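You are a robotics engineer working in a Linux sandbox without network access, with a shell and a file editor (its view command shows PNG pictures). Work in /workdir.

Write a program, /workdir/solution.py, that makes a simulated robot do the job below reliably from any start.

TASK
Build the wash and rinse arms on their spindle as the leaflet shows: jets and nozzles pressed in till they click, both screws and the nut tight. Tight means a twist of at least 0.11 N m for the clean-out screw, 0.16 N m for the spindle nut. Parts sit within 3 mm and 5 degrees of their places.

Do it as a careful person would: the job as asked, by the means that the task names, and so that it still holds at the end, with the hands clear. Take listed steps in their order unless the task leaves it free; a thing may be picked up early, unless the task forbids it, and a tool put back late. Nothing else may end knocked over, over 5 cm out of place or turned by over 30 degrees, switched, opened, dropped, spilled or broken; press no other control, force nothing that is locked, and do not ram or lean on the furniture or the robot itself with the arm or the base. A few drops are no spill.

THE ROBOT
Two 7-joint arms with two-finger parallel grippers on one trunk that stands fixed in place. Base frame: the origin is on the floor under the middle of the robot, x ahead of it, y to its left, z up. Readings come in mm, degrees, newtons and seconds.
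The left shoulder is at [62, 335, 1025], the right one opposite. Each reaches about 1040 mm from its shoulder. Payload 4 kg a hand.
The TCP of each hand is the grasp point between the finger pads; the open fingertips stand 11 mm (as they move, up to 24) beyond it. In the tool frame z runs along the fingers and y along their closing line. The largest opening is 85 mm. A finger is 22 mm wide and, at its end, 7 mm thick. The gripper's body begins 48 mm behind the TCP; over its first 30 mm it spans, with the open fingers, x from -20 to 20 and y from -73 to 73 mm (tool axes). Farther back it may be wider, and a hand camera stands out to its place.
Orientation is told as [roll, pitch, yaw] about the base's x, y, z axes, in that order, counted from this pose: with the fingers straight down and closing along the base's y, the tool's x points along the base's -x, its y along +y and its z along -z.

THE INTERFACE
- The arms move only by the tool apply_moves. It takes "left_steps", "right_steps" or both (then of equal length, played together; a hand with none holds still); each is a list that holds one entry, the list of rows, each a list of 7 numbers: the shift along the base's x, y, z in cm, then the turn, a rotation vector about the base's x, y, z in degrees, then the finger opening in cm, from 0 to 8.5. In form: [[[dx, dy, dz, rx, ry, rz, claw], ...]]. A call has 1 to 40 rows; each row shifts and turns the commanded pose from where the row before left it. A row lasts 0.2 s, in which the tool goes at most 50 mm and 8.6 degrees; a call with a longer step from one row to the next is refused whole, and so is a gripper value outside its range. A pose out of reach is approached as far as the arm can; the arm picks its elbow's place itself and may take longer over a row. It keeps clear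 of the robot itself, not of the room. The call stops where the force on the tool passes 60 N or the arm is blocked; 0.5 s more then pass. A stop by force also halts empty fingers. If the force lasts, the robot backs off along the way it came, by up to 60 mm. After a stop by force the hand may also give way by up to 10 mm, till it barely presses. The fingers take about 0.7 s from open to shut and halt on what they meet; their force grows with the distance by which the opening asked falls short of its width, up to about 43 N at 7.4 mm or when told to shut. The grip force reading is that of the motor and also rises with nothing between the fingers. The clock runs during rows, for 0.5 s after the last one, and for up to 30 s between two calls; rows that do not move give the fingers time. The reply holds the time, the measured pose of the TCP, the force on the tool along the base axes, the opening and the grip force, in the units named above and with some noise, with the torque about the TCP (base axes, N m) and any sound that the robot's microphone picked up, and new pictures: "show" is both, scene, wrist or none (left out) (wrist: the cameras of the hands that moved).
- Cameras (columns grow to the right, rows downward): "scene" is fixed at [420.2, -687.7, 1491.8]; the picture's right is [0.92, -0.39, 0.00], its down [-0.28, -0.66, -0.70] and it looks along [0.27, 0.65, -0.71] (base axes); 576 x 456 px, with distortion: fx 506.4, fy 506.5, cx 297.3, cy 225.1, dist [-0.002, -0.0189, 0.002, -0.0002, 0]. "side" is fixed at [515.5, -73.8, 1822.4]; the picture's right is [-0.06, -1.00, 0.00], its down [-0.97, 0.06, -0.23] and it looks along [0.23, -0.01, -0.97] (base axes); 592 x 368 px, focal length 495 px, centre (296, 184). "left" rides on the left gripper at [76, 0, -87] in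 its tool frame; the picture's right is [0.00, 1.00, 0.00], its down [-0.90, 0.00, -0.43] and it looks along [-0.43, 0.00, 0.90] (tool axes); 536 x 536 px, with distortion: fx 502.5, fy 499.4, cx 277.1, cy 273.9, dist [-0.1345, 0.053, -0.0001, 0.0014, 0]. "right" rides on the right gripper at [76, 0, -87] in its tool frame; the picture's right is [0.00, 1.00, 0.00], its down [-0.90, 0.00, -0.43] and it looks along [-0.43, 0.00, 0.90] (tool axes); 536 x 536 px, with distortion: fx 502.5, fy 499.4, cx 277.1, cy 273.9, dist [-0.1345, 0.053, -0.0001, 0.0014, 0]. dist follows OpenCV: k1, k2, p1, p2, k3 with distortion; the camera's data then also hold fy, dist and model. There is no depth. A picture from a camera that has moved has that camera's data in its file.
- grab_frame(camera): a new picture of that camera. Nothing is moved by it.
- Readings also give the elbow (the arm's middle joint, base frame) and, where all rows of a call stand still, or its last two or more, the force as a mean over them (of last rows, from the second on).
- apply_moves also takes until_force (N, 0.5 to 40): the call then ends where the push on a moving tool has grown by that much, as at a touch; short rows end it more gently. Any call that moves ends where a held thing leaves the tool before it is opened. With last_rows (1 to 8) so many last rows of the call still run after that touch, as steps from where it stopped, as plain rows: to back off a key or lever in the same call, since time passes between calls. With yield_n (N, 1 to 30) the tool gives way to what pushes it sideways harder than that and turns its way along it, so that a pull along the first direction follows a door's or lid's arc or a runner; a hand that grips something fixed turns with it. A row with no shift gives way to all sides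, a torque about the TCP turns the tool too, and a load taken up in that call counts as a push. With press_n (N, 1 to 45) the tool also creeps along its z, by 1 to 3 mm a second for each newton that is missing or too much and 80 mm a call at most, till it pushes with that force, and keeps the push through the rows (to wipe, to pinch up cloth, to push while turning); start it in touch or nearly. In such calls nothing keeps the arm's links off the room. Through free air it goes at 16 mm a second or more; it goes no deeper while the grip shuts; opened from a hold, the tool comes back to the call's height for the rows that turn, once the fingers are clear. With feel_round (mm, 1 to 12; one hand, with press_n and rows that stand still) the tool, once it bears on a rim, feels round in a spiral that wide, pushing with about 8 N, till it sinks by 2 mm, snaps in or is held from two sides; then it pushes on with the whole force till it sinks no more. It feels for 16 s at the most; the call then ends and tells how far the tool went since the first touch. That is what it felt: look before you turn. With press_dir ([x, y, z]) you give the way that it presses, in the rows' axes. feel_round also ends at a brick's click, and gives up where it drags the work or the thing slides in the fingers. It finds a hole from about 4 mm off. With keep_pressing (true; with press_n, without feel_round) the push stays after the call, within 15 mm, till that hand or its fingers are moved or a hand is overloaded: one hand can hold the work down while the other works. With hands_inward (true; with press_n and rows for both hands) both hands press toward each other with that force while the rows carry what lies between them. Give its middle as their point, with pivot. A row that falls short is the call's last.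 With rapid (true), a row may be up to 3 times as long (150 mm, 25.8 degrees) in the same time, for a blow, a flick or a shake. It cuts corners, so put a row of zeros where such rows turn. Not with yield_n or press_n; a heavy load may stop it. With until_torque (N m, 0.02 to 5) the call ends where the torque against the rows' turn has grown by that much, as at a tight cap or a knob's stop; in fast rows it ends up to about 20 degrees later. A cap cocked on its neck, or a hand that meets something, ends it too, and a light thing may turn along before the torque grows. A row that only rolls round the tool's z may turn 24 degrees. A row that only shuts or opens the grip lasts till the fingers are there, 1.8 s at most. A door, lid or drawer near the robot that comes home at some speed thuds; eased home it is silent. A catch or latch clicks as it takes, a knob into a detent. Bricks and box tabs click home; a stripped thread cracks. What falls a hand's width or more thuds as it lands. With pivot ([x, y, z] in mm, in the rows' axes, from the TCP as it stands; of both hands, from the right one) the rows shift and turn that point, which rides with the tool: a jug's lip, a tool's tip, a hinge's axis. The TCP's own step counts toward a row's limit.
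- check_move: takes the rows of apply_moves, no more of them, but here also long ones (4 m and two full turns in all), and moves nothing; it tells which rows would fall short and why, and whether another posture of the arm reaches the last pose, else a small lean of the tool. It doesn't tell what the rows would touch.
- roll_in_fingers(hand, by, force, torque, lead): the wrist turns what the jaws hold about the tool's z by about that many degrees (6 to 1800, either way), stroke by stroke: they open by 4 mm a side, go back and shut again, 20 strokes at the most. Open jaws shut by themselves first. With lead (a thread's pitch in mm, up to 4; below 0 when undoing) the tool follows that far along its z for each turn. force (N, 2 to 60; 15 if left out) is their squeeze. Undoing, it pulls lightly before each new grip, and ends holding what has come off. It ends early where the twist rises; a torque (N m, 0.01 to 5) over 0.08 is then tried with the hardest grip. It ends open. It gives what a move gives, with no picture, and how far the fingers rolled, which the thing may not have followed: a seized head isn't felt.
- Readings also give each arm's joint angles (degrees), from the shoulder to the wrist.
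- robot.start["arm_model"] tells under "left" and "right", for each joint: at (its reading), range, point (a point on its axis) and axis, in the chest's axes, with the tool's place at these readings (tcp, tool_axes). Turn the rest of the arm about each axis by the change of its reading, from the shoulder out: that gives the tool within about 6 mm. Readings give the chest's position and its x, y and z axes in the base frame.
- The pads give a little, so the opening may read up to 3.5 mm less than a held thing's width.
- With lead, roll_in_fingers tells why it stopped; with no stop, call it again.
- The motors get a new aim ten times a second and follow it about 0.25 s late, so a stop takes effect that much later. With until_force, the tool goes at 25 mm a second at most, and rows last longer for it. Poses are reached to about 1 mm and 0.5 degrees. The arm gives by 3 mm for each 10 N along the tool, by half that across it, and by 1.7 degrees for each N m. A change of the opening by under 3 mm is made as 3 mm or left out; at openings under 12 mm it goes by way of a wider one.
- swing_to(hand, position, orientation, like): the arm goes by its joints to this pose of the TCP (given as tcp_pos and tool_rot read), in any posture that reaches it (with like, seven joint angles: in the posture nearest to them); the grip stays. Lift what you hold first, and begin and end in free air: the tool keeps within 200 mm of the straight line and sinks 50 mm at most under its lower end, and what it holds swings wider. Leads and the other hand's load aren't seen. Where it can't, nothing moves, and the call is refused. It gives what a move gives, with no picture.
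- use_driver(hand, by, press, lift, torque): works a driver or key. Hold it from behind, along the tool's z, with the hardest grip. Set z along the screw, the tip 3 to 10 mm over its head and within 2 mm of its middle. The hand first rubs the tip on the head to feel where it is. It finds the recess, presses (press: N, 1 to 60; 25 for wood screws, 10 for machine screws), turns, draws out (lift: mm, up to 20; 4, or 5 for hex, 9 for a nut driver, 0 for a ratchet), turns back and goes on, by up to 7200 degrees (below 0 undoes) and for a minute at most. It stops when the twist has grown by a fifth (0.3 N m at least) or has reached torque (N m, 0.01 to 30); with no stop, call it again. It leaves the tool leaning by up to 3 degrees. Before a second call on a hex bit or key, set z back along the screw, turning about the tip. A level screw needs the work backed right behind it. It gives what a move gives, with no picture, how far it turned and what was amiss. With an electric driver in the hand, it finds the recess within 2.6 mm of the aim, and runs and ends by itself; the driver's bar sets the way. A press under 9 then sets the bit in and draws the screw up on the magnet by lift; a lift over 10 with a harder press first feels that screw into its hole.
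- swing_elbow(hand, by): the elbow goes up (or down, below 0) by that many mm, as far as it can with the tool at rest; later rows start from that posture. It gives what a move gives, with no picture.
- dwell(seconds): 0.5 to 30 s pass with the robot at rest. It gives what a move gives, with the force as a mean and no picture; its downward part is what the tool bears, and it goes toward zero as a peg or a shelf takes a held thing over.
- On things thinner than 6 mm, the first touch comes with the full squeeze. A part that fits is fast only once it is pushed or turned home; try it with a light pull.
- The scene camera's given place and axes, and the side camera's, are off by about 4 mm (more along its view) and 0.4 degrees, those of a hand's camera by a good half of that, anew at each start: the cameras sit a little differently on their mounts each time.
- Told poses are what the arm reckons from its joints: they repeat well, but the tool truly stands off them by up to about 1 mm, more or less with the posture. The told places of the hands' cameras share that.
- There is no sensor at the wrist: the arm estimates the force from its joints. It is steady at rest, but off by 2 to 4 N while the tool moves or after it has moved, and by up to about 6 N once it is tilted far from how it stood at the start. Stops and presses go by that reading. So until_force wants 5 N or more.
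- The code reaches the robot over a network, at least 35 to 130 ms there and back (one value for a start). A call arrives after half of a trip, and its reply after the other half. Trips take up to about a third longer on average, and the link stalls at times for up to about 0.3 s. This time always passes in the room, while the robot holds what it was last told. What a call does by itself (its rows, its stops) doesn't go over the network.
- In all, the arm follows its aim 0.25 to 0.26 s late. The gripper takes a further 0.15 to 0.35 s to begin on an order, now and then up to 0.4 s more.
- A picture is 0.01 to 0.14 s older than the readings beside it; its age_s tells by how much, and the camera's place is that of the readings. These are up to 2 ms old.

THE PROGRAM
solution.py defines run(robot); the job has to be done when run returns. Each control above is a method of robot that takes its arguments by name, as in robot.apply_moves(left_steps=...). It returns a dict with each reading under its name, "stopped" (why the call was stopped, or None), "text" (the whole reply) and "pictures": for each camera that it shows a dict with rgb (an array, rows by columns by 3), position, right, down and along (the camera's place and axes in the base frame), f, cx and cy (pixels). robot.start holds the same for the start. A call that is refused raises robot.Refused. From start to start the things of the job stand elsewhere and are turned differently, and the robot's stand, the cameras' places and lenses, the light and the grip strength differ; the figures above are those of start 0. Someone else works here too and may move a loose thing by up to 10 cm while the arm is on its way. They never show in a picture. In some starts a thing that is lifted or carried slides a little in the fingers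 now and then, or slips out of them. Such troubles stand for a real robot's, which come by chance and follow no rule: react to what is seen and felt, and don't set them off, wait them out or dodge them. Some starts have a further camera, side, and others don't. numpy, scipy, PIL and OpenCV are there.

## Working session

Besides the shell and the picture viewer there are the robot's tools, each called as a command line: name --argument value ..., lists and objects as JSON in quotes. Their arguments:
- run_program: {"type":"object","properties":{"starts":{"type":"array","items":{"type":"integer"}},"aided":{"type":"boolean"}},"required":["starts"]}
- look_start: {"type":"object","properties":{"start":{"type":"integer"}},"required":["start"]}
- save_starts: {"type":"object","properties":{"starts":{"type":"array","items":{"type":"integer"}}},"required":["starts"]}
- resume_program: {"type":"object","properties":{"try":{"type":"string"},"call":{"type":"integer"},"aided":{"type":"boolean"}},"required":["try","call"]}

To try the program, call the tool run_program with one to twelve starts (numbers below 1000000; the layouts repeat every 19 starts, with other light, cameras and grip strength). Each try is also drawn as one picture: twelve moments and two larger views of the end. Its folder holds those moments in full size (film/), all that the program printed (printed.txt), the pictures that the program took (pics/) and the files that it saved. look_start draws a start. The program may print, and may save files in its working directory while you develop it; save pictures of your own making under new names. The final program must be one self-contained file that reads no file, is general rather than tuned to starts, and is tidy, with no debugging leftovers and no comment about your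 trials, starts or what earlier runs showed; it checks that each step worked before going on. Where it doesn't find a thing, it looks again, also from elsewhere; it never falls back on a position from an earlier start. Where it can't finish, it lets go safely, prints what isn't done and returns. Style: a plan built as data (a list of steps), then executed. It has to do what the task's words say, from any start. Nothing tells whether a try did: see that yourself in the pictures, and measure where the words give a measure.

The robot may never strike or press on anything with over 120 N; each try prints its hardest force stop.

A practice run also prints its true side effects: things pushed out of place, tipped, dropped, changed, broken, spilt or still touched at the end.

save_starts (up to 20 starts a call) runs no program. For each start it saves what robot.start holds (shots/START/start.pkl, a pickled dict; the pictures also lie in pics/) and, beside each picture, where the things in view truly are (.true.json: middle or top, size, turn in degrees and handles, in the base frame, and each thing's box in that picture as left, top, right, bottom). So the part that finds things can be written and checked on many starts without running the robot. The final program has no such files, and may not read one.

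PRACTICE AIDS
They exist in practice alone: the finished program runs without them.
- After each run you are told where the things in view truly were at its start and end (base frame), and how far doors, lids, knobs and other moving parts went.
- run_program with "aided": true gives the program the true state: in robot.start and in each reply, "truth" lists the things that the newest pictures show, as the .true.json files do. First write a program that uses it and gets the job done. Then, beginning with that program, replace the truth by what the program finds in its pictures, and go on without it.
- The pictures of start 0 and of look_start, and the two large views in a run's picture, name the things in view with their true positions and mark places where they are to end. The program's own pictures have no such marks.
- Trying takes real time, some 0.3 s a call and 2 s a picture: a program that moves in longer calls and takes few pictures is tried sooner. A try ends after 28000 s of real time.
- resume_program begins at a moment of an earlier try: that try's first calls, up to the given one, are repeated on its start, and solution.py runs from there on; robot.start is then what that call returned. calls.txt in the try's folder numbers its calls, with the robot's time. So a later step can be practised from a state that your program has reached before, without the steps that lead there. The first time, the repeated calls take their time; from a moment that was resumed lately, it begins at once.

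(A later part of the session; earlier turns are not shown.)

```bash
mkdir -p /workdir/src && cd /workdir/src && cat > motion.py <<'EOF'
import cv2
import numpy as np
from scipy.spatial.transform import Rotation

UP = np.array([0.0, 0.0, 1.0])


class Trouble(Exception):
    """A step did not work out."""


# ---------------------------------------------------------------- geometry

def heading(angle):
    """The level unit vector at this angle (degrees) from the base's x."""
    return np.array([np.cos(np.radians(angle)), np.sin(np.radians(angle)), 0.0])


def bearing(vector):
    return float(np.degrees(np.arctan2(vector[1], vector[0])))


def wrap(angle, period=360.0):
    return (angle + period / 2) % period - period / 2


def at_height(point, z):
    return np.array([point[0], point[1], z], float)


def gap(a, b):
    """The level distance of two points."""
    return float(np.hypot(a[0] - b[0], a[1] - b[1]))


def lean(azimuth, tilt):
    """Tool axes with the fingers pointing down and, by tilt, toward azimuth; the camera rides on that side."""
    sin, cos = np.sin(np.radians(tilt)), np.cos(np.radians(tilt))
    x = heading(azimuth) * cos + UP * sin
    z = heading(azimuth) * sin - UP * cos
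    return np.column_stack([x, np.cross(z, x), z])


def finger_end(width):
    """How far the fingertips stand beyond the TCP at this opening."""
    return float(np.interp(width, [0, 15, 24, 30, 44, 60, 72, 85], [24.3, 24.7, 24.5, 24.0, 22.4, 19.1, 15.8, 11.1]))


def toe(rot, width):
    """From the TCP to the lowest place between the fingertips, in the base's axes."""
    return rot @ np.array([-11.0 if rot[2, 0] > 0.05 else 0.0, 0.0, finger_end(width)])


# ---------------------------------------------------------------- the hands

class Hand:
    """One arm: moves through waypoints and keeps track of the commanded pose."""

    def __init__(self, robot, side):
        self.robot, self.side = robot, side
        self.read(robot.start)
        self.aim, self.aim_rot = self.pos, self.rot
        self.opening = self.width if self.reply[side + '_gripper_force'] < 5 else 0.0
        self.camera_shift = np.zeros(3)

    def read(self, reply):
        self.reply = reply
        self.pos = np.array(reply[self.side + '_tcp_pos'], float)
        turn = Rotation.from_euler('xyz', reply[self.side + '_tool_rot'], degrees=True)
        self.rot = turn.as_matrix() @ np.diag([-1.0, 1.0, -1.0])
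        self.force = np.array(reply[self.side + '_ft_force'], float)
        self.width = reply[self.side + '_grip_width']
        self.stopped = reply.get('stopped')
        self.short = 'out of reach' in reply['text']

    def call(self, control, **arguments):
        """Use one of the robot's own routines; it leaves the commanded pose where the tool is."""
        self.read(getattr(self.robot, control)(hand=self.side, **arguments))
        self.aim, self.aim_rot = self.pos, self.rot

    def play(self, rows, **options):
        claw = float(np.clip(self.opening, 0, 85)) / 10
        steps = [[*(float(v) / 10 for v in row[:3]), *(float(v) for v in row[3:]), claw] for row in rows]
        self.read(self.robot.apply_moves(**{self.side + '_steps': [steps]}, **options))

    def move(self, *legs, opening=None, look=False, **options):
        """Go through legs of (TCP place, tool axes or None, mm a row). True if it came to the end."""
        if opening is not None:
            self.opening = opening
        rows, pos, rot = [], self.aim, self.aim_rot
        for goal, goal_rot, step in legs:
            goal_rot = rot if goal_rot is None else goal_rot
            shift, turn = goal - pos, Rotation.from_matrix(goal_rot @ rot.T).as_rotvec(degrees=True)
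            count = int(max(1, np.ceil(np.linalg.norm(shift) / step), np.ceil(np.linalg.norm(turn) / 8.4)))
            rows += [np.concatenate([shift, turn]) / count] * count
            pos, rot = goal, goal_rot
        rows += [np.zeros(6)] * (look or not rows)
        while rows:
            batch, rows = rows[:40], rows[40:]
            self.play(batch, **options, **({'show': 'wrist'} if look and not rows else {}))
            if self.stopped or self.short:
                self.aim, self.aim_rot = self.pos, self.rot
                return False
        miss = self.pos - pos
        twist = Rotation.from_matrix(self.rot @ rot.T).as_rotvec()
        trust = 0.3 if np.linalg.norm(miss) < 2.5 else 1.0
        self.aim, self.aim_rot = pos + trust * miss, Rotation.from_rotvec(trust * twist).as_matrix() @ rot
        return True
EOF
cat > dbg.py <<'EOF'


# ---- development only
import pickle, time
class Spy:
    def __init__(s, robot):
        s._r = robot; s.start = robot.start; s.Refused = robot.Refused; s.n = 0; s.tag = ''; s.t0 = time.time(); s.truth = robot.start.get('truth'); s.last = robot.start; s.known = {}
        s.note(s.truth)
    def note(s, truth):
        for t in truth or []: s.known[t['name']] = t
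    def __getattr__(s, name):
        def f(**kw):
            r = getattr(s._r, name)(**kw); s.n += 1
            if r.get('truth') is not None: s.truth = r['truth']; s.note(s.truth)
            if name != 'grab_frame' and name != 'check_move': s.last = r
            sides = [kw['hand']] if 'hand' in kw else [k[:-6] for k in kw if k.endswith('_steps')]
            opt = {k: (np.round(v, 1).tolist() if not isinstance(v, (str, float, int)) else v) for k, v in kw.items() if not k.endswith('_steps') and k not in ('hand', 'show', 'like')}
            rows = [len(kw[k][0]) for k in kw if k.endswith('_steps')]
            skip = ('joint angles', 'elbow', 'chest', 'tcp_pos', 'tool_rot', 'ft_force', 'torque:', 'grip_width', 'gripper_force', 'clock', 'joints allow', 'mean force', 'stopped', 'stops so far')
            if name not in ('grab_frame', 'check_move'):
                for h in sides:
                    print(f" {s.n} {h[0]} {name[:4] if name != 'apply_moves' else rows[0]} {opt or ''} {r[h+'_tcp_pos']} {r[h+'_tool_rot']} F{r[h+'_ft_force']} Tz{r[h+'_torque'][2]} w{r[h+'_grip_width']} t{r['clock']}/{time.time()-s.t0:.0f}",
                          '|'.join(l[:120] for l in r['text'].split('\n') if not any(k in l[:32] for k in skip)), ('STOP ' + r['stopped'][-70:][:50] if 'as much as was asked' not in r['stopped'] else 'TOUCH') if r['stopped'] else '')
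            for cam, p in (r.get('pictures') or {}).items():
                q = dict(p); q['png'] = cv2.imencode('.png', q.pop('rgb')[..., ::-1])[1].tobytes()
                q['state'] = {k: v for k, v in s.last.items() if k not in ('pictures', 'truth', 'arm_model')}; q['truth'] = r.get('truth'); q['cam'] = cam
                pickle.dump(q, open(f'p{s.n:03d}_{cam[0]}_{s.tag}.pkl', 'wb'))
            return r
        return f
    def show(s, *names, zmin=0):
        for t in s.truth or []:
            if any(n in t['name'] for n in names) and t['centre'][2] > zmin: print('    TRUE', t['name'], t['centre'], t['yaw'], t['tilt'], t['foot_top_z'])
EOF
cat > t11.py <<'EOF'

def run(robot):
    robot=Spy(robot); T=robot.known
    jets=[t for t in robot.start['truth']]
    L,R=Hand(robot,'left'),Hand(robot,'right')
    def swing(h,p,rot):
        rpy=Rotation.from_matrix(rot@np.diag([-1.,1,-1])).as_euler('xyz',degrees=True)
        h.call('swing_to',position=[float(v) for v in p],orientation=[float(v) for v in rpy],like=[0,30,0,90,0,30,0]); print(h.reply[h.side+'_joint angles'])
    def look(h,tag,p,rot,w=None):
        robot.tag=tag; h.move((np.array(p,float),rot,48),opening=w,look=True)
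    swing(R,[600,-345,1030],lean(0,35)); swing(L,[600,245,1040],lean(0,35))
    look(R,'survey',[600,-345,1030],lean(0,35),85)
    look(R,'stand',[620,-110,1040],lean(20,35))
    look(R,'survey2',[660,-345,960],lean(0,35))
    look(L,'survey',[590,245,1050],lean(0,35),85)
    look(L,'survey2',[700,245,1030],lean(0,35))
    rot=lean(0,22)
    for tag,c,w in (('nozzle',[660,-315,768],24),('jet',[725,-315,769],26),('screw',[725,-420,781],36)):
        look(R,tag,np.array(c)+UP*18-toe(rot,w),rot,w)
    R.move((np.array([560,-380,1000.]),None,48))
    rot=lean(0,35)
    for name,w in (('thrust washer',52),('bearing bush',34),('arm spacer',38),('top washer',40),('nut',45),('rinse arm',42),('wash arm',54)):
        if name=='nut':
            a,b=np.array(T['top washer']['centre']),np.array(T['arm spacer']['centre']); c=a+(a-b)*60/54
        elif name not in T: continue
        else: c=np.array(T[name]['centre'])
        look(L,name.replace(' ',''),at_height(c,800)-toe(rot,w),rot,w)
    rot=lean(-30,35); S=np.array(T['spindle stand']['centre'])
    L.move((np.array([700,150,1020.]),rot,48))
    look(L,'stand',at_height(S,1010)-heading(-30)*30-toe(rot,44),rot,85)
    look(L,'tip',at_height(S,925)-toe(rot,44),rot,44)
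EOF
cat motion.py dbg.py t11.py > ../solution.py
```

```text
(no output)
```

run_program --starts '[1,2,3,4,5,6]' --aided true

```text
start 1: the program ran to its end; ended at 45 s after 21 calls; force stops 0; side effects: none; picture: runs/013_start1/film.png
truly, at the start (base frame, mm): spindle stand middle [752.0, -86.0, 820.0], turned -55.0 degrees; thrust washer middle [613.0, 324.0, 752.0], turned -81.0 degrees; bearing bush middle [622.0, 267.0, 765.0], turned -81.0 degrees; wash arm middle [783.0, 237.0, 764.0], turned -81.0 degrees; arm spacer middle [631.0, 213.0, 759.0], turned -81.0 degrees; rinse arm middle [710.0, 226.0, 760.0], turned -81.0 degrees; top washer middle [639.0, 160.0, 752.0], turned -81.0 degrees; clean-out screw middle [790.0, -420.0, 765.0], turned -90.0 degrees; clean-out screw middle [725.0, -420.0, 765.0], turned -90.0 degrees; wash jet middle [790.0, -265.0, 759.0], turned -90.0 degrees; wash jet middle [790.0, -315.0, 759.0], turned -90.0 degrees; wash jet middle [790.0, -365.0, 759.0], turned -90.0 degrees; wash jet middle [725.0, -265.0, 759.0], turned -90.0 degrees; wash jet middle [725.0, -315.0, 759.0], turned -90.0 degrees; wash jet middle [725.0, -365.0, 759.0], turned -90.0 degrees; rinse nozzle middle [660.0, -265.0, 758.0], turned -90.0 degrees
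truly, at the end (base frame, mm): spindle stand middle [752.0, -86.0, 820.0], turned -55.0 degrees; thrust washer middle [613.0, 324.0, 752.0], turned -81.0 degrees; bearing bush middle [622.0, 267.0, 765.0], turned -81.0 degrees; wash arm middle [783.0, 237.0, 764.0], turned -81.0 degrees; arm spacer middle [631.0, 213.0, 759.0], turned -81.0 degrees; rinse arm middle [710.0, 226.0, 760.0], turned -81.0 degrees; top washer middle [639.0, 160.0, 752.0], turned -81.0 degrees; clean-out screw middle [790.0, -420.0, 765.0], turned -90.0 degrees; clean-out screw middle [725.0, -420.0, 765.0], turned -90.0 degrees; wash jet middle [790.0, -265.0, 759.0], turned -90.0 degrees; wash jet middle [790.0, -315.0, 759.0], turned -90.0 degrees; wash jet middle [790.0, -365.0, 759.0], turned -90.0 degrees; wash jet middle [725.0, -265.0, 759.0], turned -90.0 degrees; wash jet middle [725.0, -315.0, 759.0], turned -90.0 degrees; wash jet middle [725.0, -365.0, 759.0], turned -90.0 degrees; rinse nozzle middle [660.0, -265.0, 758.0], turned -90.0 degrees
 1 r swin {'position': [600.0, -345.0, 1030.0], 'orientation': [0.0, 35.0, 180.0]} [600.2, -345.4, 1030.2] [0.0, 35.0, -180.0] F[2.3, 0.8, -0.3] Tz-0.07 w85.2 t8.0/4  
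[-16.4, 13.0, -16.8, 106.5, 7.0, 26.1, -4.1]
 2 l swin {'position': [600.0, 245.0, 1040.0], 'orientation': [0.0, 35.0, 180.0]} [599.7, 245.3, 1039.7] [0.3, 35.0, -179.7] F[-0.8, -0.9, -0.4] Tz0.07 w85.2 t16.3/9  
[20.2, 12.4, 9.0, 104.6, 10.0, 29.1, -19.4]
 3 r 2  [600.0, -344.4, 1029.9] [0.1, 35.0, -179.9] F[2.6, 1.3, 0.0] Tz-0.1 w85.2 t17.3/11  
 4 r 6  [619.7, -109.8, 1039.8] [0.2, 34.9, -160.0] F[2.9, 0.2, -0.9] Tz0.02 w85.2 t19.2/12  
 5 r 7  [659.8, -344.5, 959.4] [-0.2, 34.8, -179.9] F[2.1, 1.3, -0.4] Tz-0.28 w85.2 t21.4/14  
 6 l 2  [589.7, 244.5, 1050.0] [-0.4, 35.0, 179.9] F[1.7, -0.8, -0.9] Tz-0.05 w85.2 t22.3/16  
 7 l 4  [700.2, 245.2, 1029.5] [-0.4, 34.8, 179.9] F[0.1, -0.7, -0.2] Tz0.19 w85.2 t23.7/17  
 8 r 5  [661.3, -315.1, 813.2] [0.2, 22.0, 179.9] F[2.0, 2.1, 0.7] Tz-0.26 w24.0 t25.8/19  
 9 r 3  [725.7, -314.6, 814.0] [0.2, 21.9, 179.9] F[0.4, 2.7, -0.3] Tz-0.13 w26.9 t27.0/20  
 10 r 4  [726.7, -420.0, 825.5] [-0.3, 21.9, 179.7] F[1.9, 1.3, 1.0] Tz-0.08 w35.5 t28.5/21  
 11 r 6  [559.1, -380.3, 1000.4] [-0.2, 22.2, -179.9] F[1.9, 0.5, -0.2] Tz-0.01 w36.0 t30.5/23  
 12 l 6  [610.1, 323.5, 823.9] [-0.3, 35.0, 179.8] F[1.6, -0.3, -0.2] Tz-0.12 w52.3 t32.2/24  
 13 l 3  [617.6, 266.5, 826.2] [-0.2, 35.0, 179.9] F[-0.7, 0.8, -1.3] Tz0.03 w34.3 t33.4/26  
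 14 l 3  [627.2, 212.8, 824.6] [0.0, 35.0, 179.9] F[0.4, 1.0, -1.4] Tz-0.03 w38.4 t34.6/27  
 15 l 3  [635.4, 160.4, 824.9] [0.0, 34.9, 180.0] F[1.6, 0.0, 0.1] Tz-0.11 w41.3 t35.8/28  
 16 l 3  [644.3, 100.9, 824.6] [0.0, 34.9, 179.9] F[0.8, 0.2, -0.9] Tz0.09 w45.1 t37.1/30  
 17 l 4  [706.1, 226.3, 824.9] [0.1, 34.9, 180.0] F[0.0, 1.2, -0.8] Tz-0.06 w42.5 t38.7/31  
 18 l 3  [780.6, 238.0, 823.7] [0.0, 35.1, 179.9] F[0.6, -0.5, -0.2] Tz-0.01 w54.5 t39.9/32  
 19 l 5  [699.4, 149.7, 1021.2] [0.2, 35.1, 149.9] F[2.0, -0.8, 0.0] Tz0.05 w54.5 t41.6/33  
 20 l 6  [722.0, -69.0, 1034.5] [0.0, 35.1, 149.9] F[-0.2, -0.4, -0.5] Tz0.19 w85.2 t43.5/35  
 21 l 3  [748.4, -83.8, 949.0] [-0.3, 35.0, 149.7] F[-0.4, 0.8, 0.1] Tz0.01 w44.4 t44.7/36

start 2: the program ran to its end; ended at 46 s after 21 calls; force stops 0; side effects: none; picture: runs/013_start2/film.png
truly, at the start (base frame, mm): spindle stand middle [712.0, -83.0, 820.0], turned -56.0 degrees; thrust washer middle [653.0, 344.0, 752.0], turned -92.0 degrees; bearing bush middle [651.0, 286.0, 765.0], turned -92.0 degrees; wash arm middle [803.0, 226.0, 764.0], turned -92.0 degrees; arm spacer middle [649.0, 232.0, 759.0], turned -92.0 degrees; rinse arm middle [729.0, 229.0, 760.0], turned -92.0 degrees; top washer middle [647.0, 178.0, 752.0], turned -92.0 degrees; clean-out screw middle [790.0, -420.0, 765.0], turned -90.0 degrees; clean-out screw middle [725.0, -420.0, 765.0], turned -90.0 degrees; wash jet middle [790.0, -265.0, 759.0], turned -90.0 degrees; wash jet middle [790.0, -315.0, 759.0], turned -90.0 degrees; wash jet middle [790.0, -365.0, 759.0], turned -90.0 degrees; wash jet middle [725.0, -265.0, 759.0], turned -90.0 degrees; wash jet middle [725.0, -315.0, 759.0], turned -90.0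 degrees; wash jet middle [725.0, -365.0, 759.0], turned -90.0 degrees; rinse nozzle middle [660.0, -265.0, 758.0], turned -90.0 degrees
truly, at the end (base frame, mm): spindle stand middle [712.0, -83.0, 820.0], turned -56.0 degrees; thrust washer middle [653.0, 344.0, 752.0], turned -92.0 degrees; bearing bush middle [651.0, 286.0, 765.0], turned -92.0 degrees; wash arm middle [803.0, 226.0, 764.0], turned -92.0 degrees; arm spacer middle [649.0, 232.0, 759.0], turned -92.0 degrees; rinse arm middle [729.0, 229.0, 760.0], turned -92.0 degrees; top washer middle [647.0, 178.0, 752.0], turned -92.0 degrees; clean-out screw middle [790.0, -420.0, 765.0], turned -90.0 degrees; clean-out screw middle [725.0, -420.0, 765.0], turned -90.0 degrees; wash jet middle [790.0, -265.0, 759.0], turned -90.0 degrees; wash jet middle [790.0, -315.0, 759.0], turned -90.0 degrees; wash jet middle [790.0, -365.0, 759.0], turned -90.0 degrees; wash jet middle [725.0, -265.0, 759.0], turned -90.0 degrees; wash jet middle [725.0, -315.0, 759.0], turned -90.0 degrees; wash jet middle [725.0, -365.0, 759.0], turned -90.0 degrees; rinse nozzle middle [660.0, -265.0, 758.0], turned -90.0 degrees
 1 r swin {'position': [600.0, -345.0, 1030.0], 'orientation': [0.0, 35.0, 180.0]} [599.7, -345.3, 1029.8] [-0.2, 35.0, 179.7] F[-0.2, -0.5, 1.7] Tz0.13 w85.2 t8.3/5  
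[-12.5, 12.6, -12.0, 106.8, 3.7, 25.9, -1.3]
 2 l swin {'position': [600.0, 245.0, 1040.0], 'orientation': [0.0, 35.0, 180.0]} [600.0, 244.7, 1039.6] [-0.1, 35.0, 179.7] F[1.2, -0.9, -1.2] Tz0.09 w85.2 t17.3/10  
[20.1, 12.5, 8.8, 104.5, 10.1, 29.3, -19.2]
 3 r 2  [600.0, -344.4, 1029.9] [0.2, 35.1, -179.7] F[-0.4, 0.3, 1.7] Tz-0.09 w85.2 t18.3/12  
 4 r 6  [620.2, -109.3, 1040.1] [0.4, 34.9, -159.7] F[0.0, 1.0, 1.6] Tz-0.18 w85.2 t20.2/14  
 5 r 7  [660.7, -345.6, 960.4] [0.0, 34.9, -180.0] F[0.2, 0.3, 0.7] Tz-0.27 w85.2 t22.4/16  
 6 l 2  [589.9, 245.6, 1050.3] [-0.1, 34.9, -179.8] F[0.6, -1.9, 0.0] Tz0.05 w85.2 t23.4/17  
 7 l 4  [700.9, 245.1, 1029.6] [-0.1, 34.8, -179.8] F[0.7, -1.1, -0.7] Tz-0.03 w85.2 t24.8/18  
 8 r 5  [661.4, -314.7, 813.0] [0.2, 22.1, -179.9] F[-1.8, 0.1, 2.6] Tz0.28 w23.9 t26.4/20  
 9 r 3  [726.5, -314.6, 814.1] [0.1, 22.0, -179.9] F[0.0, 0.7, 2.4] Tz-0.1 w26.7 t27.6/21  
 10 r 4  [726.4, -420.3, 824.6] [-0.2, 22.0, -179.9] F[-0.2, 0.2, 1.9] Tz-0.04 w36.0 t29.2/23  
 11 r 6  [559.8, -379.3, 999.9] [-0.1, 22.1, -179.9] F[0.2, 1.4, 2.2] Tz-0.08 w36.0 t31.2/24  
 12 l 6  [650.3, 343.9, 823.5] [0.1, 35.2, -179.8] F[0.2, -1.2, -0.7] Tz-0.03 w52.4 t33.0/26  
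 13 l 3  [646.7, 286.0, 826.1] [0.0, 35.2, -179.8] F[1.1, -1.2, 0.1] Tz0.03 w34.4 t34.2/28  
 14 l 3  [644.3, 231.8, 825.0] [0.0, 35.2, -179.8] F[0.3, -1.2, -1.7] Tz0.02 w38.4 t35.4/29  
 15 l 3  [643.0, 177.7, 825.4] [0.3, 35.2, -179.8] F[0.4, -1.6, -1.1] Tz0.14 w41.2 t37.1/31  
 16 l 3  [641.1, 117.4, 824.0] [-0.1, 35.0, 179.9] F[0.5, -1.1, -0.3] Tz0.04 w45.3 t38.3/32  
 17 l 4  [725.3, 229.9, 825.1] [-0.1, 34.8, 179.8] F[0.1, -2.1, -0.8] Tz0.15 w42.5 t39.7/33  
 18 l 3  [800.6, 226.0, 823.4] [0.0, 34.8, 179.8] F[0.8, -1.3, -0.3] Tz0.01 w54.2 t40.9/35  
 19 l 5  [699.5, 151.0, 1019.7] [0.0, 35.0, 150.0] F[-0.9, -1.3, -1.8] Tz0.1 w54.2 t42.6/36  
 20 l 6  [682.7, -66.9, 1033.7] [0.1, 35.0, 150.0] F[-0.5, -1.1, -0.1] Tz0.11 w85.2 t44.4/37  
 21 l 3  [709.0, -80.9, 950.1] [0.0, 34.8, 150.1] F[0.2, -0.5, -0.5] Tz0.02 w44.3 t46.1/39

start 3: the program ran to its end; ended at 46 s after 21 calls; force stops 0; side effects: none; picture: runs/013_start3/film.png
truly, at the start (base frame, mm): spindle stand middle [729.0, -85.0, 820.0], turned -83.0 degrees; thrust washer middle [658.0, 345.0, 752.0], turned -90.0 degrees; bearing bush middle [657.0, 287.0, 765.0], turned -90.0 degrees; wash arm middle [811.0, 232.0, 764.0], turned -90.0 degrees; arm spacer middle [657.0, 233.0, 759.0], turned -90.0 degrees; rinse arm middle [737.0, 233.0, 760.0], turned -90.0 degrees; top washer middle [657.0, 179.0, 752.0], turned -90.0 degrees; clean-out screw middle [790.0, -420.0, 765.0], turned -90.0 degrees; clean-out screw middle [725.0, -420.0, 765.0], turned -90.0 degrees; wash jet middle [790.0, -265.0, 759.0], turned -90.0 degrees; wash jet middle [790.0, -315.0, 759.0], turned -90.0 degrees; wash jet middle [790.0, -365.0, 759.0], turned -90.0 degrees; wash jet middle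 [725.0, -265.0, 759.0], turned -90.0 degrees; wash jet middle [725.0, -315.0, 759.0], turned -90.0 degrees; wash jet middle [725.0, -365.0, 759.0], turned -90.0 degrees; rinse nozzle middle [660.0, -265.0, 758.0], turned -90.0 degrees
truly, at the end (base frame, mm): spindle stand middle [777.0, -48.0, 820.0], turned -82.0 degrees; thrust washer middle [658.0, 345.0, 752.0], turned -90.0 degrees; bearing bush middle [657.0, 287.0, 765.0], turned -90.0 degrees; wash arm middle [811.0, 232.0, 764.0], turned -90.0 degrees; arm spacer middle [657.0, 233.0, 759.0], turned -90.0 degrees; rinse arm middle [737.0, 233.0, 760.0], turned -90.0 degrees; top washer middle [657.0, 179.0, 752.0], turned -90.0 degrees; clean-out screw middle [790.0, -420.0, 765.0], turned -90.0 degrees; clean-out screw middle [725.0, -420.0, 765.0], turned -90.0 degrees; wash jet middle [790.0, -265.0, 759.0], turned -90.0 degrees; wash jet middle [790.0, -315.0, 759.0], turned -90.0 degrees; wash jet middle [790.0, -365.0, 759.0], turned -90.0 degrees; wash jet middle [725.0, -265.0, 759.0], turned -90.0 degrees; wash jet middle [725.0, -315.0, 759.0], turned -90.0 degrees; wash jet middle [725.0, -365.0, 759.0], turned -90.0 degrees; rinse nozzle middle [660.0, -265.0, 758.0], turned -90.0 degrees
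 1 r swin {'position': [600.0, -345.0, 1030.0], 'orientation': [0.0, 35.0, 180.0]} [599.5, -345.2, 1030.0] [0.1, 35.0, -179.7] F[0.0, 2.1, 1.1] Tz-0.16 w85.1 t8.5/5  
[-17.6, 13.0, -18.1, 106.6, 7.5, 26.1, -4.2]
 2 l swin {'position': [600.0, 245.0, 1040.0], 'orientation': [0.0, 35.0, 180.0]} [600.5, 244.9, 1040.0] [-0.2, 35.0, 179.7] F[-1.1, -1.7, -1.8] Tz0.07 w85.1 t17.4/11  
[20.4, 12.5, 9.0, 104.4, 10.6, 29.3, -19.7]
 3 r 2  [600.9, -344.7, 1030.0] [0.1, 35.0, 179.9] F[-0.6, 2.9, 1.6] Tz-0.29 w85.1 t18.3/12  
 4 r 6  [619.2, -109.5, 1039.8] [-0.1, 35.0, -160.2] F[-1.8, 1.9, 0.3] Tz-0.34 w85.1 t20.3/14  
 5 r 7  [660.1, -346.0, 960.4] [-0.3, 34.9, 179.7] F[-0.7, 0.6, -1.1] Tz-0.18 w85.1 t22.3/16  
 6 l 2  [589.9, 245.0, 1050.7] [0.2, 35.0, -179.6] F[0.5, -2.9, -2.2] Tz0.13 w85.1 t23.2/17  
 7 l 4  [699.6, 245.2, 1029.7] [0.2, 34.8, -179.6] F[-0.7, 0.2, -0.7] Tz-0.04 w85.1 t24.6/18  
 8 r 5  [661.2, -314.3, 812.7] [0.1, 21.9, -179.9] F[-0.9, 1.4, 0.5] Tz0.08 w24.3 t26.2/20  
 9 r 3  [726.2, -315.1, 813.5] [0.1, 21.8, -179.9] F[-1.1, 1.8, 2.1] Tz-0.06 w24.3 t27.4/21  
 10 r 4  [726.3, -420.3, 824.9] [-0.1, 22.1, 179.9] F[0.1, 2.6, 0.8] Tz-0.18 w36.5 t28.9/22  
 11 r 6  [559.3, -379.6, 1000.1] [0.0, 22.1, 179.9] F[-0.7, 1.8, 0.6] Tz-0.09 w36.5 t30.9/24  
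 12 l 6  [653.8, 344.8, 823.3] [0.2, 35.0, -179.6] F[-1.7, -2.3, -2.2] Tz0.13 w52.4 t32.6/25  
 13 l 3  [652.3, 286.7, 826.2] [0.1, 35.0, 179.9] F[-0.7, -0.6, -0.7] Tz-0.03 w34.4 t33.8/26  
 14 l 3  [652.8, 232.9, 824.7] [0.1, 35.0, 179.9] F[1.1, -1.1, -1.2] Tz-0.07 w38.4 t35.0/28  
 15 l 3  [652.6, 179.0, 824.9] [0.0, 35.1, 180.0] F[1.0, 0.2, -1.5] Tz-0.13 w41.2 t36.7/29  
 16 l 3  [653.4, 119.0, 824.2] [-0.1, 35.0, 180.0] F[0.8, -2.0, -2.3] Tz0.12 w45.2 t37.9/30  
 17 l 4  [733.1, 233.5, 825.0] [0.0, 35.0, 180.0] F[-0.7, -3.3, -0.7] Tz0.21 w42.4 t39.4/32  
 18 l 3  [808.3, 232.2, 822.6] [-0.1, 35.0, 180.0] F[-0.8, 1.4, -2.1] Tz-0.01 w54.3 t40.6/33  
 19 l 5  [699.4, 149.7, 1020.1] [-0.3, 35.1, 149.6] F[-0.3, -0.9, -2.7] Tz-0.02 w54.3 t42.6/34  
 20 l 6  [700.0, -68.4, 1034.0] [0.0, 35.0, 150.0] F[-1.8, 0.7, -1.7] Tz0.02 w85.1 t44.5/36  
 21 l 3  [725.6, -83.0, 949.2] [0.1, 35.1, 150.1] F[0.9, -0.2, -1.3] Tz-0.05 w44.5 t46.2/38

start 4: the program ran to its end; ended at 47 s after 21 calls; force stops 0; side effects: none; picture: runs/013_start4/film.png
truly, at the start (base frame, mm): spindle stand middle [709.0, -49.0, 820.0], turned -106.0 degrees; thrust washer middle [635.0, 357.0, 752.0], turned -79.0 degrees; bearing bush middle [646.0, 300.0, 765.0], turned -79.0 degrees; wash arm middle [807.0, 276.0, 764.0], turned -79.0 degrees; arm spacer middle [656.0, 247.0, 759.0], turned -79.0 degrees; rinse arm middle [735.0, 262.0, 760.0], turned -79.0 degrees; top washer middle [666.0, 194.0, 752.0], turned -79.0 degrees; clean-out screw middle [790.0, -420.0, 765.0], turned -90.0 degrees; clean-out screw middle [725.0, -420.0, 765.0], turned -90.0 degrees; wash jet middle [790.0, -265.0, 759.0], turned -90.0 degrees; wash jet middle [790.0, -315.0, 759.0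], turned -90.0 degrees; wash jet middle [790.0, -365.0, 759.0], turned -90.0 degrees; wash jet middle [725.0, -265.0, 759.0], turned -90.0 degrees; wash jet middle [725.0, -315.0, 759.0], turned -90.0 degrees; wash jet middle [725.0, -365.0, 759.0], turned -90.0 degrees; rinse nozzle middle [660.0, -265.0, 758.0], turned -90.0 degrees
truly, at the end (base frame, mm): spindle stand middle [709.0, -49.0, 820.0], turned -106.0 degrees; thrust washer middle [635.0, 357.0, 752.0], turned -79.0 degrees; bearing bush middle [646.0, 300.0, 765.0], turned -79.0 degrees; wash arm middle [807.0, 276.0, 764.0], turned -79.0 degrees; arm spacer middle [656.0, 247.0, 759.0], turned -79.0 degrees; rinse arm middle [735.0, 262.0, 760.0], turned -79.0 degrees; top washer middle [666.0, 194.0, 752.0], turned -79.0 degrees; clean-out screw middle [790.0, -420.0, 765.0], turned -90.0 degrees; clean-out screw middle [725.0, -420.0, 765.0], turned -90.0 degrees; wash jet middle [790.0, -265.0, 759.0], turned -90.0 degrees; wash jet middle [790.0, -315.0, 759.0], turned -90.0 degrees; wash jet middle [790.0, -365.0, 759.0], turned -90.0 degrees; wash jet middle [725.0, -265.0, 759.0], turned -90.0 degrees; wash jet middle [725.0, -315.0, 759.0], turned -90.0 degrees; wash jet middle [725.0, -365.0, 759.0], turned -90.0 degrees; rinse nozzle middle [660.0, -265.0, 758.0], turned -90.0 degrees
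 1 r swin {'position': [600.0, -345.0, 1030.0], 'orientation': [0.0, 35.0, 180.0]} [599.9, -344.7, 1029.9] [0.1, 34.9, -179.9] F[-0.8, 1.6, 2.4] Tz-0.17 w85.3 t7.7/5  
[-12.6, 12.7, -12.3, 106.6, 4.4, 26.2, -1.9]
 2 l swin {'position': [600.0, 245.0, 1040.0], 'orientation': [0.0, 35.0, 180.0]} [600.0, 245.3, 1040.2] [0.1, 35.2, -179.9] F[1.8, -2.4, -1.7] Tz0.11 w85.3 t16.8/10  
[21.4, 12.4, 10.3, 104.7, 9.6, 28.9, -19.0]
 3 r 2  [599.9, -344.8, 1029.9] [0.1, 34.9, -180.0] F[-0.9, 1.7, 2.4] Tz-0.09 w85.3 t18.0/11  
 4 r 6  [619.7, -110.0, 1040.1] [0.2, 35.0, -160.1] F[0.3, -0.7, 1.6] Tz0.14 w85.3 t20.0/13  
 5 r 7  [660.0, -346.0, 960.0] [-0.5, 35.1, 180.0] F[-0.2, 2.4, 1.4] Tz-0.17 w85.3 t22.1/15  
 6 l 2  [589.7, 244.7, 1049.4] [-0.3, 34.7, 179.9] F[2.2, -1.9, -0.7] Tz-0.03 w85.3 t23.1/16  
 7 l 4  [700.6, 245.2, 1029.4] [0.0, 34.8, -179.9] F[1.1, -1.0, -0.3] Tz-0.03 w85.3 t24.6/18  
 8 r 5  [661.5, -315.7, 812.9] [-0.3, 22.2, -179.9] F[-0.3, 0.7, 1.8] Tz0.08 w24.4 t26.2/19  
 9 r 3  [726.2, -315.3, 814.1] [0.2, 22.0, 179.8] F[-0.5, 1.6, 2.7] Tz-0.04 w24.4 t27.5/20  
 10 r 4  [726.4, -420.7, 824.8] [-0.1, 22.1, 179.8] F[-0.4, 0.1, 1.1] Tz-0.01 w36.4 t29.0/22  
 11 r 6  [560.0, -379.6, 999.9] [0.0, 22.1, 179.8] F[-0.5, -0.1, 0.1] Tz0.01 w36.4 t31.0/23  
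 12 l 7  [631.7, 356.4, 823.6] [0.0, 34.9, -180.0] F[1.2, -1.4, -0.7] Tz-0.01 w52.5 t33.3/25  
 13 l 3  [642.4, 300.3, 825.5] [0.0, 34.9, -180.0] F[0.0, -1.2, -0.8] Tz0.03 w34.3 t34.6/26  
 14 l 3  [651.8, 246.7, 825.4] [0.0, 34.9, -180.0] F[0.1, -2.4, 1.2] Tz0.18 w38.5 t36.0/28  
 15 l 3  [662.0, 193.9, 825.5] [0.2, 34.9, -179.8] F[1.7, -1.2, -0.3] Tz0.08 w41.1 t37.8/29  
 16 l 3  [673.8, 135.0, 824.9] [-0.2, 35.1, 180.0] F[1.9, -1.1, 0.6] Tz0.05 w45.2 t39.0/30  
 17 l 4  [731.1, 262.5, 825.0] [0.0, 35.0, 179.9] F[0.3, -1.0, -0.7] Tz-0.06 w42.4 t40.6/32  
 18 l 3  [804.3, 276.5, 822.8] [-0.1, 34.9, 179.9] F[1.1, -1.5, 0.3] Tz0.03 w54.3 t41.9/33  
 19 l 6  [699.7, 150.2, 1019.6] [0.0, 35.3, 150.1] F[1.5, -1.8, -0.4] Tz0.0 w54.3 t43.8/34  
 20 l 5  [678.5, -32.8, 1034.1] [0.1, 34.8, 150.1] F[0.0, -3.3, -1.0] Tz0.13 w85.3 t45.4/36  
 21 l 3  [705.6, -46.5, 949.0] [0.2, 35.0, 150.2] F[1.1, -1.9, 0.0] Tz0.04 w43.9 t47.1/38

start 5: the program ran to its end; ended at 45 s after 21 calls; force stops 0; side effects: none; picture: runs/013_start5/film.png
truly, at the start (base frame, mm): spindle stand middle [727.0, -63.0, 820.0], turned -77.0 degrees; thrust washer middle [676.0, 336.0, 752.0], turned -96.0 degrees; bearing bush middle [670.0, 279.0, 765.0], turned -96.0 degrees; wash arm middle [818.0, 209.0, 764.0], turned -96.0 degrees; arm spacer middle [665.0, 225.0, 759.0], turned -96.0 degrees; rinse arm middle [745.0, 217.0, 760.0], turned -96.0 degrees; top washer middle [659.0, 171.0, 752.0], turned -96.0 degrees; clean-out screw middle [790.0, -420.0, 765.0], turned -90.0 degrees; clean-out screw middle [725.0, -420.0, 765.0], turned -90.0 degrees; wash jet middle [790.0, -265.0, 759.0], turned -90.0 degrees; wash jet middle [790.0, -315.0, 759.0], turned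 -90.0 degrees; wash jet middle [790.0, -365.0, 759.0], turned -90.0 degrees; wash jet middle [725.0, -265.0, 759.0], turned -90.0 degrees; wash jet middle [725.0, -315.0, 759.0], turned -90.0 degrees; wash jet middle [725.0, -365.0, 759.0], turned -90.0 degrees; rinse nozzle middle [660.0, -265.0, 758.0], turned -90.0 degrees
truly, at the end (base frame, mm): spindle stand middle [727.0, -63.0, 820.0], turned -77.0 degrees; thrust washer middle [676.0, 336.0, 752.0], turned -96.0 degrees; bearing bush middle [670.0, 279.0, 765.0], turned -96.0 degrees; wash arm middle [818.0, 209.0, 764.0], turned -96.0 degrees; arm spacer middle [665.0, 225.0, 759.0], turned -96.0 degrees; rinse arm middle [745.0, 217.0, 760.0], turned -96.0 degrees; top washer middle [659.0, 171.0, 752.0], turned -96.0 degrees; clean-out screw middle [790.0, -420.0, 765.0], turned -90.0 degrees; clean-out screw middle [725.0, -420.0, 765.0], turned -90.0 degrees; wash jet middle [790.0, -265.0, 759.0], turned -90.0 degrees; wash jet middle [790.0, -315.0, 759.0], turned -90.0 degrees; wash jet middle [790.0, -365.0, 759.0], turned -90.0 degrees; wash jet middle [725.0, -265.0, 759.0], turned -90.0 degrees; wash jet middle [725.0, -315.0, 759.0], turned -90.0 degrees; wash jet middle [725.0, -365.0, 759.0], turned -90.0 degrees; rinse nozzle middle [660.0, -265.0, 758.0], turned -90.0 degrees
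 1 r swin {'position': [600.0, -345.0, 1030.0], 'orientation': [0.0, 35.0, 180.0]} [599.7, -344.9, 1029.8] [-0.1, 35.0, -179.9] F[-0.2, 1.4, 0.4] Tz-0.22 w85.2 t7.8/5  
[-13.6, 12.7, -13.2, 106.7, 4.1, 26.0, -1.3]
 2 l swin {'position': [600.0, 245.0, 1040.0], 'orientation': [0.0, 35.0, 180.0]} [600.1, 245.1, 1039.9] [-0.2, 35.1, 179.7] F[-0.5, 0.3, 2.1] Tz0.2 w85.2 t16.1/10  
[20.0, 12.5, 8.5, 104.5, 10.8, 29.2, -19.9]
 3 r 2  [600.6, -345.2, 1030.1] [-0.1, 35.0, 179.7] F[-0.6, 1.3, 0.2] Tz-0.2 w85.2 t17.1/11  
 4 r 6  [620.3, -109.6, 1039.9] [0.1, 35.0, -160.1] F[-0.7, 0.7, 0.7] Tz-0.18 w85.2 t19.1/13  
 5 r 7  [660.6, -345.3, 960.5] [-0.1, 35.0, -179.9] F[-1.0, 1.1, 0.3] Tz-0.15 w85.2 t21.2/15  
 6 l 2  [590.1, 245.1, 1050.0] [0.1, 35.0, -179.7] F[0.9, 0.1, 1.4] Tz-0.07 w85.2 t22.2/16  
 7 l 4  [699.9, 245.0, 1028.8] [0.1, 34.8, -179.7] F[-0.2, -1.1, -1.4] Tz0.3 w85.2 t23.6/17  
 8 r 5  [661.1, -315.1, 812.7] [0.3, 21.7, 179.9] F[-1.7, -0.1, 0.6] Tz-0.05 w24.3 t25.2/18  
 9 r 3  [726.6, -315.4, 814.1] [0.2, 21.8, 179.9] F[-1.5, 0.5, 0.3] Tz-0.11 w24.3 t26.4/20  
 10 r 4  [726.3, -420.9, 824.8] [-0.1, 22.0, 179.9] F[-1.2, 1.1, 0.6] Tz-0.11 w36.3 t27.9/21  
 11 r 6  [560.3, -380.2, 1000.0] [0.0, 22.1, 179.9] F[-0.4, 0.8, 0.5] Tz-0.06 w36.3 t29.8/22  
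 12 l 6  [673.0, 335.8, 823.3] [0.2, 35.0, -179.7] F[1.1, -1.2, 0.0] Tz0.26 w52.5 t31.6/24  
 13 l 3  [664.8, 278.8, 826.1] [0.2, 35.0, -179.7] F[-1.4, 1.8, 1.0] Tz0.06 w34.5 t32.8/25  
 14 l 3  [660.4, 225.1, 825.4] [0.1, 35.0, -179.7] F[0.6, 0.8, 1.0] Tz0.06 w38.4 t34.1/26  
 15 l 3  [655.4, 170.7, 825.0] [0.3, 35.0, 179.8] F[-1.3, 2.0, 0.8] Tz-0.28 w41.1 t35.3/27  
 16 l 3  [648.3, 110.6, 823.9] [0.0, 35.1, -180.0] F[0.3, -0.9, 0.0] Tz0.13 w45.3 t36.7/29  
 17 l 4  [740.8, 218.2, 824.2] [-0.1, 34.9, 180.0] F[-0.3, 0.9, -0.7] Tz0.1 w42.3 t38.1/30  
 18 l 3  [815.2, 208.9, 822.8] [0.0, 34.8, 180.0] F[-0.3, -0.8, 0.6] Tz0.26 w54.3 t39.3/31  
 19 l 5  [699.4, 150.0, 1020.6] [-0.4, 34.9, 149.8] F[-2.0, 1.8, 1.0] Tz0.16 w54.3 t40.9/32  
 20 l 6  [697.6, -47.1, 1034.9] [-0.2, 34.8, 149.7] F[-0.7, 0.2, 0.5] Tz0.05 w85.2 t42.9/34  
 21 l 3  [724.3, -60.7, 949.6] [0.4, 35.1, 150.1] F[-0.8, 0.7, -0.5] Tz0.05 w44.4 t44.5/35

start 6: the program ran to its end; ended at 47 s after 21 calls; force stops 0; side effects: none; picture: runs/013_start6/film.png
truly, at the start (base frame, mm): spindle stand middle [707.0, -62.0, 820.0], turned -64.0 degrees; thrust washer middle [651.0, 373.0, 752.0], turned -83.0 degrees; bearing bush middle [658.0, 315.0, 765.0], turned -83.0 degrees; wash arm middle [818.0, 281.0, 764.0], turned -83.0 degrees; arm spacer middle [665.0, 262.0, 759.0], turned -83.0 degrees; rinse arm middle [744.0, 271.0, 760.0], turned -83.0 degrees; top washer middle [671.0, 208.0, 752.0], turned -83.0 degrees; clean-out screw middle [790.0, -420.0, 765.0], turned -90.0 degrees; clean-out screw middle [725.0, -420.0, 765.0], turned -90.0 degrees; wash jet middle [790.0, -265.0, 759.0], turned -90.0 degrees; wash jet middle [790.0, -315.0, 759.0], turned -90.0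 degrees; wash jet middle [790.0, -365.0, 759.0], turned -90.0 degrees; wash jet middle [725.0, -265.0, 759.0], turned -90.0 degrees; wash jet middle [725.0, -315.0, 759.0], turned -90.0 degrees; wash jet middle [725.0, -365.0, 759.0], turned -90.0 degrees; rinse nozzle middle [660.0, -265.0, 758.0], turned -90.0 degrees
truly, at the end (base frame, mm): spindle stand middle [620.0, -44.0, 820.0], turned -65.0 degrees; thrust washer middle [651.0, 373.0, 752.0], turned -83.0 degrees; bearing bush middle [658.0, 315.0, 765.0], turned -83.0 degrees; wash arm middle [818.0, 281.0, 764.0], turned -83.0 degrees; arm spacer middle [665.0, 262.0, 759.0], turned -83.0 degrees; rinse arm middle [744.0, 271.0, 760.0], turned -83.0 degrees; top washer middle [671.0, 208.0, 752.0], turned -83.0 degrees; clean-out screw middle [790.0, -420.0, 765.0], turned -90.0 degrees; clean-out screw middle [725.0, -420.0, 765.0], turned -90.0 degrees; wash jet middle [790.0, -265.0, 759.0], turned -90.0 degrees; wash jet middle [790.0, -315.0, 759.0], turned -90.0 degrees; wash jet middle [790.0, -365.0, 759.0], turned -90.0 degrees; wash jet middle [725.0, -265.0, 759.0], turned -90.0 degrees; wash jet middle [725.0, -315.0, 759.0], turned -90.0 degrees; wash jet middle [725.0, -365.0, 759.0], turned -90.0 degrees; rinse nozzle middle [660.0, -265.0, 758.0], turned -90.0 degrees
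 1 r swin {'position': [600.0, -345.0, 1030.0], 'orientation': [0.0, 35.0, 180.0]} [599.7, -344.9, 1029.7] [0.0, 35.1, 180.0] F[2.2, -0.3, -0.3] Tz0.09 w85.1 t8.2/5  
[-16.3, 13.0, -16.7, 106.7, 6.9, 26.0, -4.1]
 2 l swin {'position': [600.0, 245.0, 1040.0], 'orientation': [0.0, 35.0, 180.0]} [600.2, 244.8, 1040.1] [0.0, 35.2, 179.9] F[-2.6, 1.4, -0.9] Tz-0.23 w85.1 t17.1/10  
[21.1, 12.4, 9.8, 104.7, 10.1, 28.9, -19.4]
 3 r 2  [599.8, -344.9, 1029.8] [0.0, 35.1, -180.0] F[0.3, 0.9, -0.4] Tz0.11 w85.1 t18.0/12  
 4 r 6  [620.3, -109.6, 1039.4] [0.3, 34.8, -159.9] F[1.4, 1.6, -0.8] Tz-0.04 w85.1 t19.9/14  
 5 r 7  [660.2, -345.4, 960.3] [-0.2, 35.0, -179.9] F[1.9, -0.6, 0.1] Tz0.08 w85.1 t22.1/15  
 6 l 2  [589.4, 245.7, 1050.6] [0.1, 34.6, -180.0] F[-2.5, 0.3, -1.4] Tz0.07 w85.1 t23.0/17  
 7 l 4  [700.2, 245.0, 1028.7] [-0.1, 34.9, 180.0] F[-1.7, 1.7, 0.2] Tz-0.02 w85.1 t24.4/18  
 8 r 5  [661.3, -315.6, 814.0] [0.0, 22.0, -180.0] F[2.7, 1.3, -0.5] Tz-0.11 w24.1 t26.0/20  
 9 r 3  [726.1, -315.1, 813.9] [0.0, 21.9, -180.0] F[1.2, -0.4, -0.3] Tz0.1 w26.9 t27.2/21  
 10 r 4  [726.4, -420.4, 824.7] [-0.1, 22.0, 180.0] F[1.8, -0.1, -1.1] Tz0.04 w36.1 t28.7/22  
 11 r 6  [559.8, -380.0, 1000.1] [0.0, 22.0, -180.0] F[3.3, -0.7, -0.5] Tz0.08 w36.1 t30.6/23  
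 12 l 7  [647.4, 372.6, 823.5] [-0.1, 34.9, 180.0] F[-2.4, 0.8, -1.1] Tz-0.05 w52.4 t32.7/25  
 13 l 3  [653.5, 315.3, 826.2] [-0.2, 34.9, 180.0] F[-2.2, 1.7, -2.1] Tz-0.01 w34.4 t33.9/26  
 14 l 3  [660.3, 261.7, 824.8] [-0.2, 34.9, 179.9] F[-2.4, 1.5, -0.9] Tz-0.02 w38.4 t35.1/28  
 15 l 3  [666.8, 208.0, 825.1] [0.2, 35.0, -179.8] F[-2.0, 0.3, -0.2] Tz0.05 w41.2 t36.8/29  
 16 l 3  [673.8, 147.2, 824.5] [0.2, 35.0, -179.8] F[-2.4, 0.9, -0.4] Tz0.03 w45.1 t37.9/30  
 17 l 4  [740.1, 271.3, 825.2] [0.2, 35.0, -179.8] F[-1.6, 0.8, -1.3] Tz-0.03 w42.3 t39.5/32  
 18 l 3  [814.7, 281.1, 822.4] [0.2, 34.9, -179.8] F[-2.0, 0.7, -0.5] Tz0.05 w54.3 t40.6/33  
 19 l 6  [700.2, 151.0, 1019.4] [-0.2, 34.9, 149.9] F[0.7, 2.0, -2.2] Tz-0.28 w54.3 t43.2/35  
 20 l 6  [677.5, -44.8, 1035.9] [-0.2, 35.0, 149.9] F[-2.1, 1.4, -0.5] Tz-0.03 w85.1 t45.7/37  
 21 l 3  [703.2, -59.8, 949.7] [-0.1, 35.2, 149.9] F[-0.8, 1.4, -0.3] Tz-0.02 w44.5 t47.4/38
```

```bash
cd /workdir; ls runs; cat runs/*_start5/printed.txt | cut -c1-200; for d in runs/01[3-8]*; do tail -1 $d/printed.txt | cut -c1-150; done
```

```text
002_start0
003_start0
004_start0
005_start0
006_start0
007_start0
008_start0
009_start0
010_start0
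011_start0
012_start0
013_start1
013_start2
013_start3
013_start4
013_start5
013_start6
 1 r swin {'position': [600.0, -345.0, 1030.0], 'orientation': [0.0, 35.0, 180.0]} [599.7, -344.9, 1029.8] [-0.1, 35.0, -179.9] F[-0.2, 1.4, 0.4] Tz-0.22 w85.2 t7.8/5  
[-13.6, 12.7, -13.2, 106.7, 4.1, 26.0, -1.3]
 2 l swin {'position': [600.0, 245.0, 1040.0], 'orientation': [0.0, 35.0, 180.0]} [600.1, 245.1, 1039.9] [-0.2, 35.1, 179.7] F[-0.5, 0.3, 2.1] Tz0.2 w85.2 t16.1/10  
[20.0, 12.5, 8.5, 104.5, 10.8, 29.2, -19.9]
 3 r 2  [600.6, -345.2, 1030.1] [-0.1, 35.0, 179.7] F[-0.6, 1.3, 0.2] Tz-0.2 w85.2 t17.1/11  
 4 r 6  [620.3, -109.6, 1039.9] [0.1, 35.0, -160.1] F[-0.7, 0.7, 0.7] Tz-0.18 w85.2 t19.1/13  
 5 r 7  [660.6, -345.3, 960.5] [-0.1, 35.0, -179.9] F[-1.0, 1.1, 0.3] Tz-0.15 w85.2 t21.2/15  
 6 l 2  [590.1, 245.1, 1050.0] [0.1, 35.0, -179.7] F[0.9, 0.1, 1.4] Tz-0.07 w85.2 t22.2/16  
 7 l 4  [699.9, 245.0, 1028.8] [0.1, 34.8, -179.7] F[-0.2, -1.1, -1.4] Tz0.3 w85.2 t23.6/17  
 8 r 5  [661.1, -315.1, 812.7] [0.3, 21.7, 179.9] F[-1.7, -0.1, 0.6] Tz-0.05 w24.3 t25.2/18  
 9 r 3  [726.6, -315.4, 814.1] [0.2, 21.8, 179.9] F[-1.5, 0.5, 0.3] Tz-0.11 w24.3 t26.4/20  
 10 r 4  [726.3, -420.9, 824.8] [-0.1, 22.0, 179.9] F[-1.2, 1.1, 0.6] Tz-0.11 w36.3 t27.9/21  
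 11 r 6  [560.3, -380.2, 1000.0] [0.0, 22.1, 179.9] F[-0.4, 0.8, 0.5] Tz-0.06 w36.3 t29.8/22  
 12 l 6  [673.0, 335.8, 823.3] [0.2, 35.0, -179.7] F[1.1, -1.2, 0.0] Tz0.26 w52.5 t31.6/24  
 13 l 3  [664.8, 278.8, 826.1] [0.2, 35.0, -179.7] F[-1.4, 1.8, 1.0] Tz0.06 w34.5 t32.8/25  
 14 l 3  [660.4, 225.1, 825.4] [0.1, 35.0, -179.7] F[0.6, 0.8, 1.0] Tz0.06 w38.4 t34.1/26  
 15 l 3  [655.4, 170.7, 825.0] [0.3, 35.0, 179.8] F[-1.3, 2.0, 0.8] Tz-0.28 w41.1 t35.3/27  
 16 l 3  [648.3, 110.6, 823.9] [0.0, 35.1, -180.0] F[0.3, -0.9, 0.0] Tz0.13 w45.3 t36.7/29  
 17 l 4  [740.8, 218.2, 824.2] [-0.1, 34.9, 180.0] F[-0.3, 0.9, -0.7] Tz0.1 w42.3 t38.1/30  
 18 l 3  [815.2, 208.9, 822.8] [0.0, 34.8, 180.0] F[-0.3, -0.8, 0.6] Tz0.26 w54.3 t39.3/31  
 19 l 5  [699.4, 150.0, 1020.6] [-0.4, 34.9, 149.8] F[-2.0, 1.8, 1.0] Tz0.16 w54.3 t40.9/32  
 20 l 6  [697.6, -47.1, 1034.9] [-0.2, 34.8, 149.7] F[-0.7, 0.2, 0.5] Tz0.05 w85.2 t42.9/34  
 21 l 3  [724.3, -60.7, 949.6] [0.4, 35.1, 150.1] F[-0.8, 0.7, -0.5] Tz0.05 w44.4 t44.5/35  
 21 l 3  [748.4, -83.8, 949.0] [-0.3, 35.0, 149.7] F[-0.4, 0.8, 0.1] Tz0.01 w44.4 t44.7/36  
 21 l 3  [709.0, -80.9, 950.1] [0.0, 34.8, 150.1] F[0.2, -0.5, -0.5] Tz0.02 w44.3 t46.1/39  
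 21 l 3  [725.6, -83.0, 949.2] [0.1, 35.1, 150.1] F[0.9, -0.2, -1.3] Tz-0.05 w44.5 t46.2/38  
 21 l 3  [705.6, -46.5, 949.0] [0.2, 35.0, 150.2] F[1.1, -1.9, 0.0] Tz0.04 w43.9 t47.1/38  
 21 l 3  [724.3, -60.7, 949.6] [0.4, 35.1, 150.1] F[-0.8, 0.7, -0.5] Tz0.05 w44.4 t44.5/35  
 21 l 3  [703.2, -59.8, 949.7] [-0.1, 35.2, 149.9] F[-0.8, 1.4, -0.3] Tz-0.02 w44.5 t47.4/38  
```

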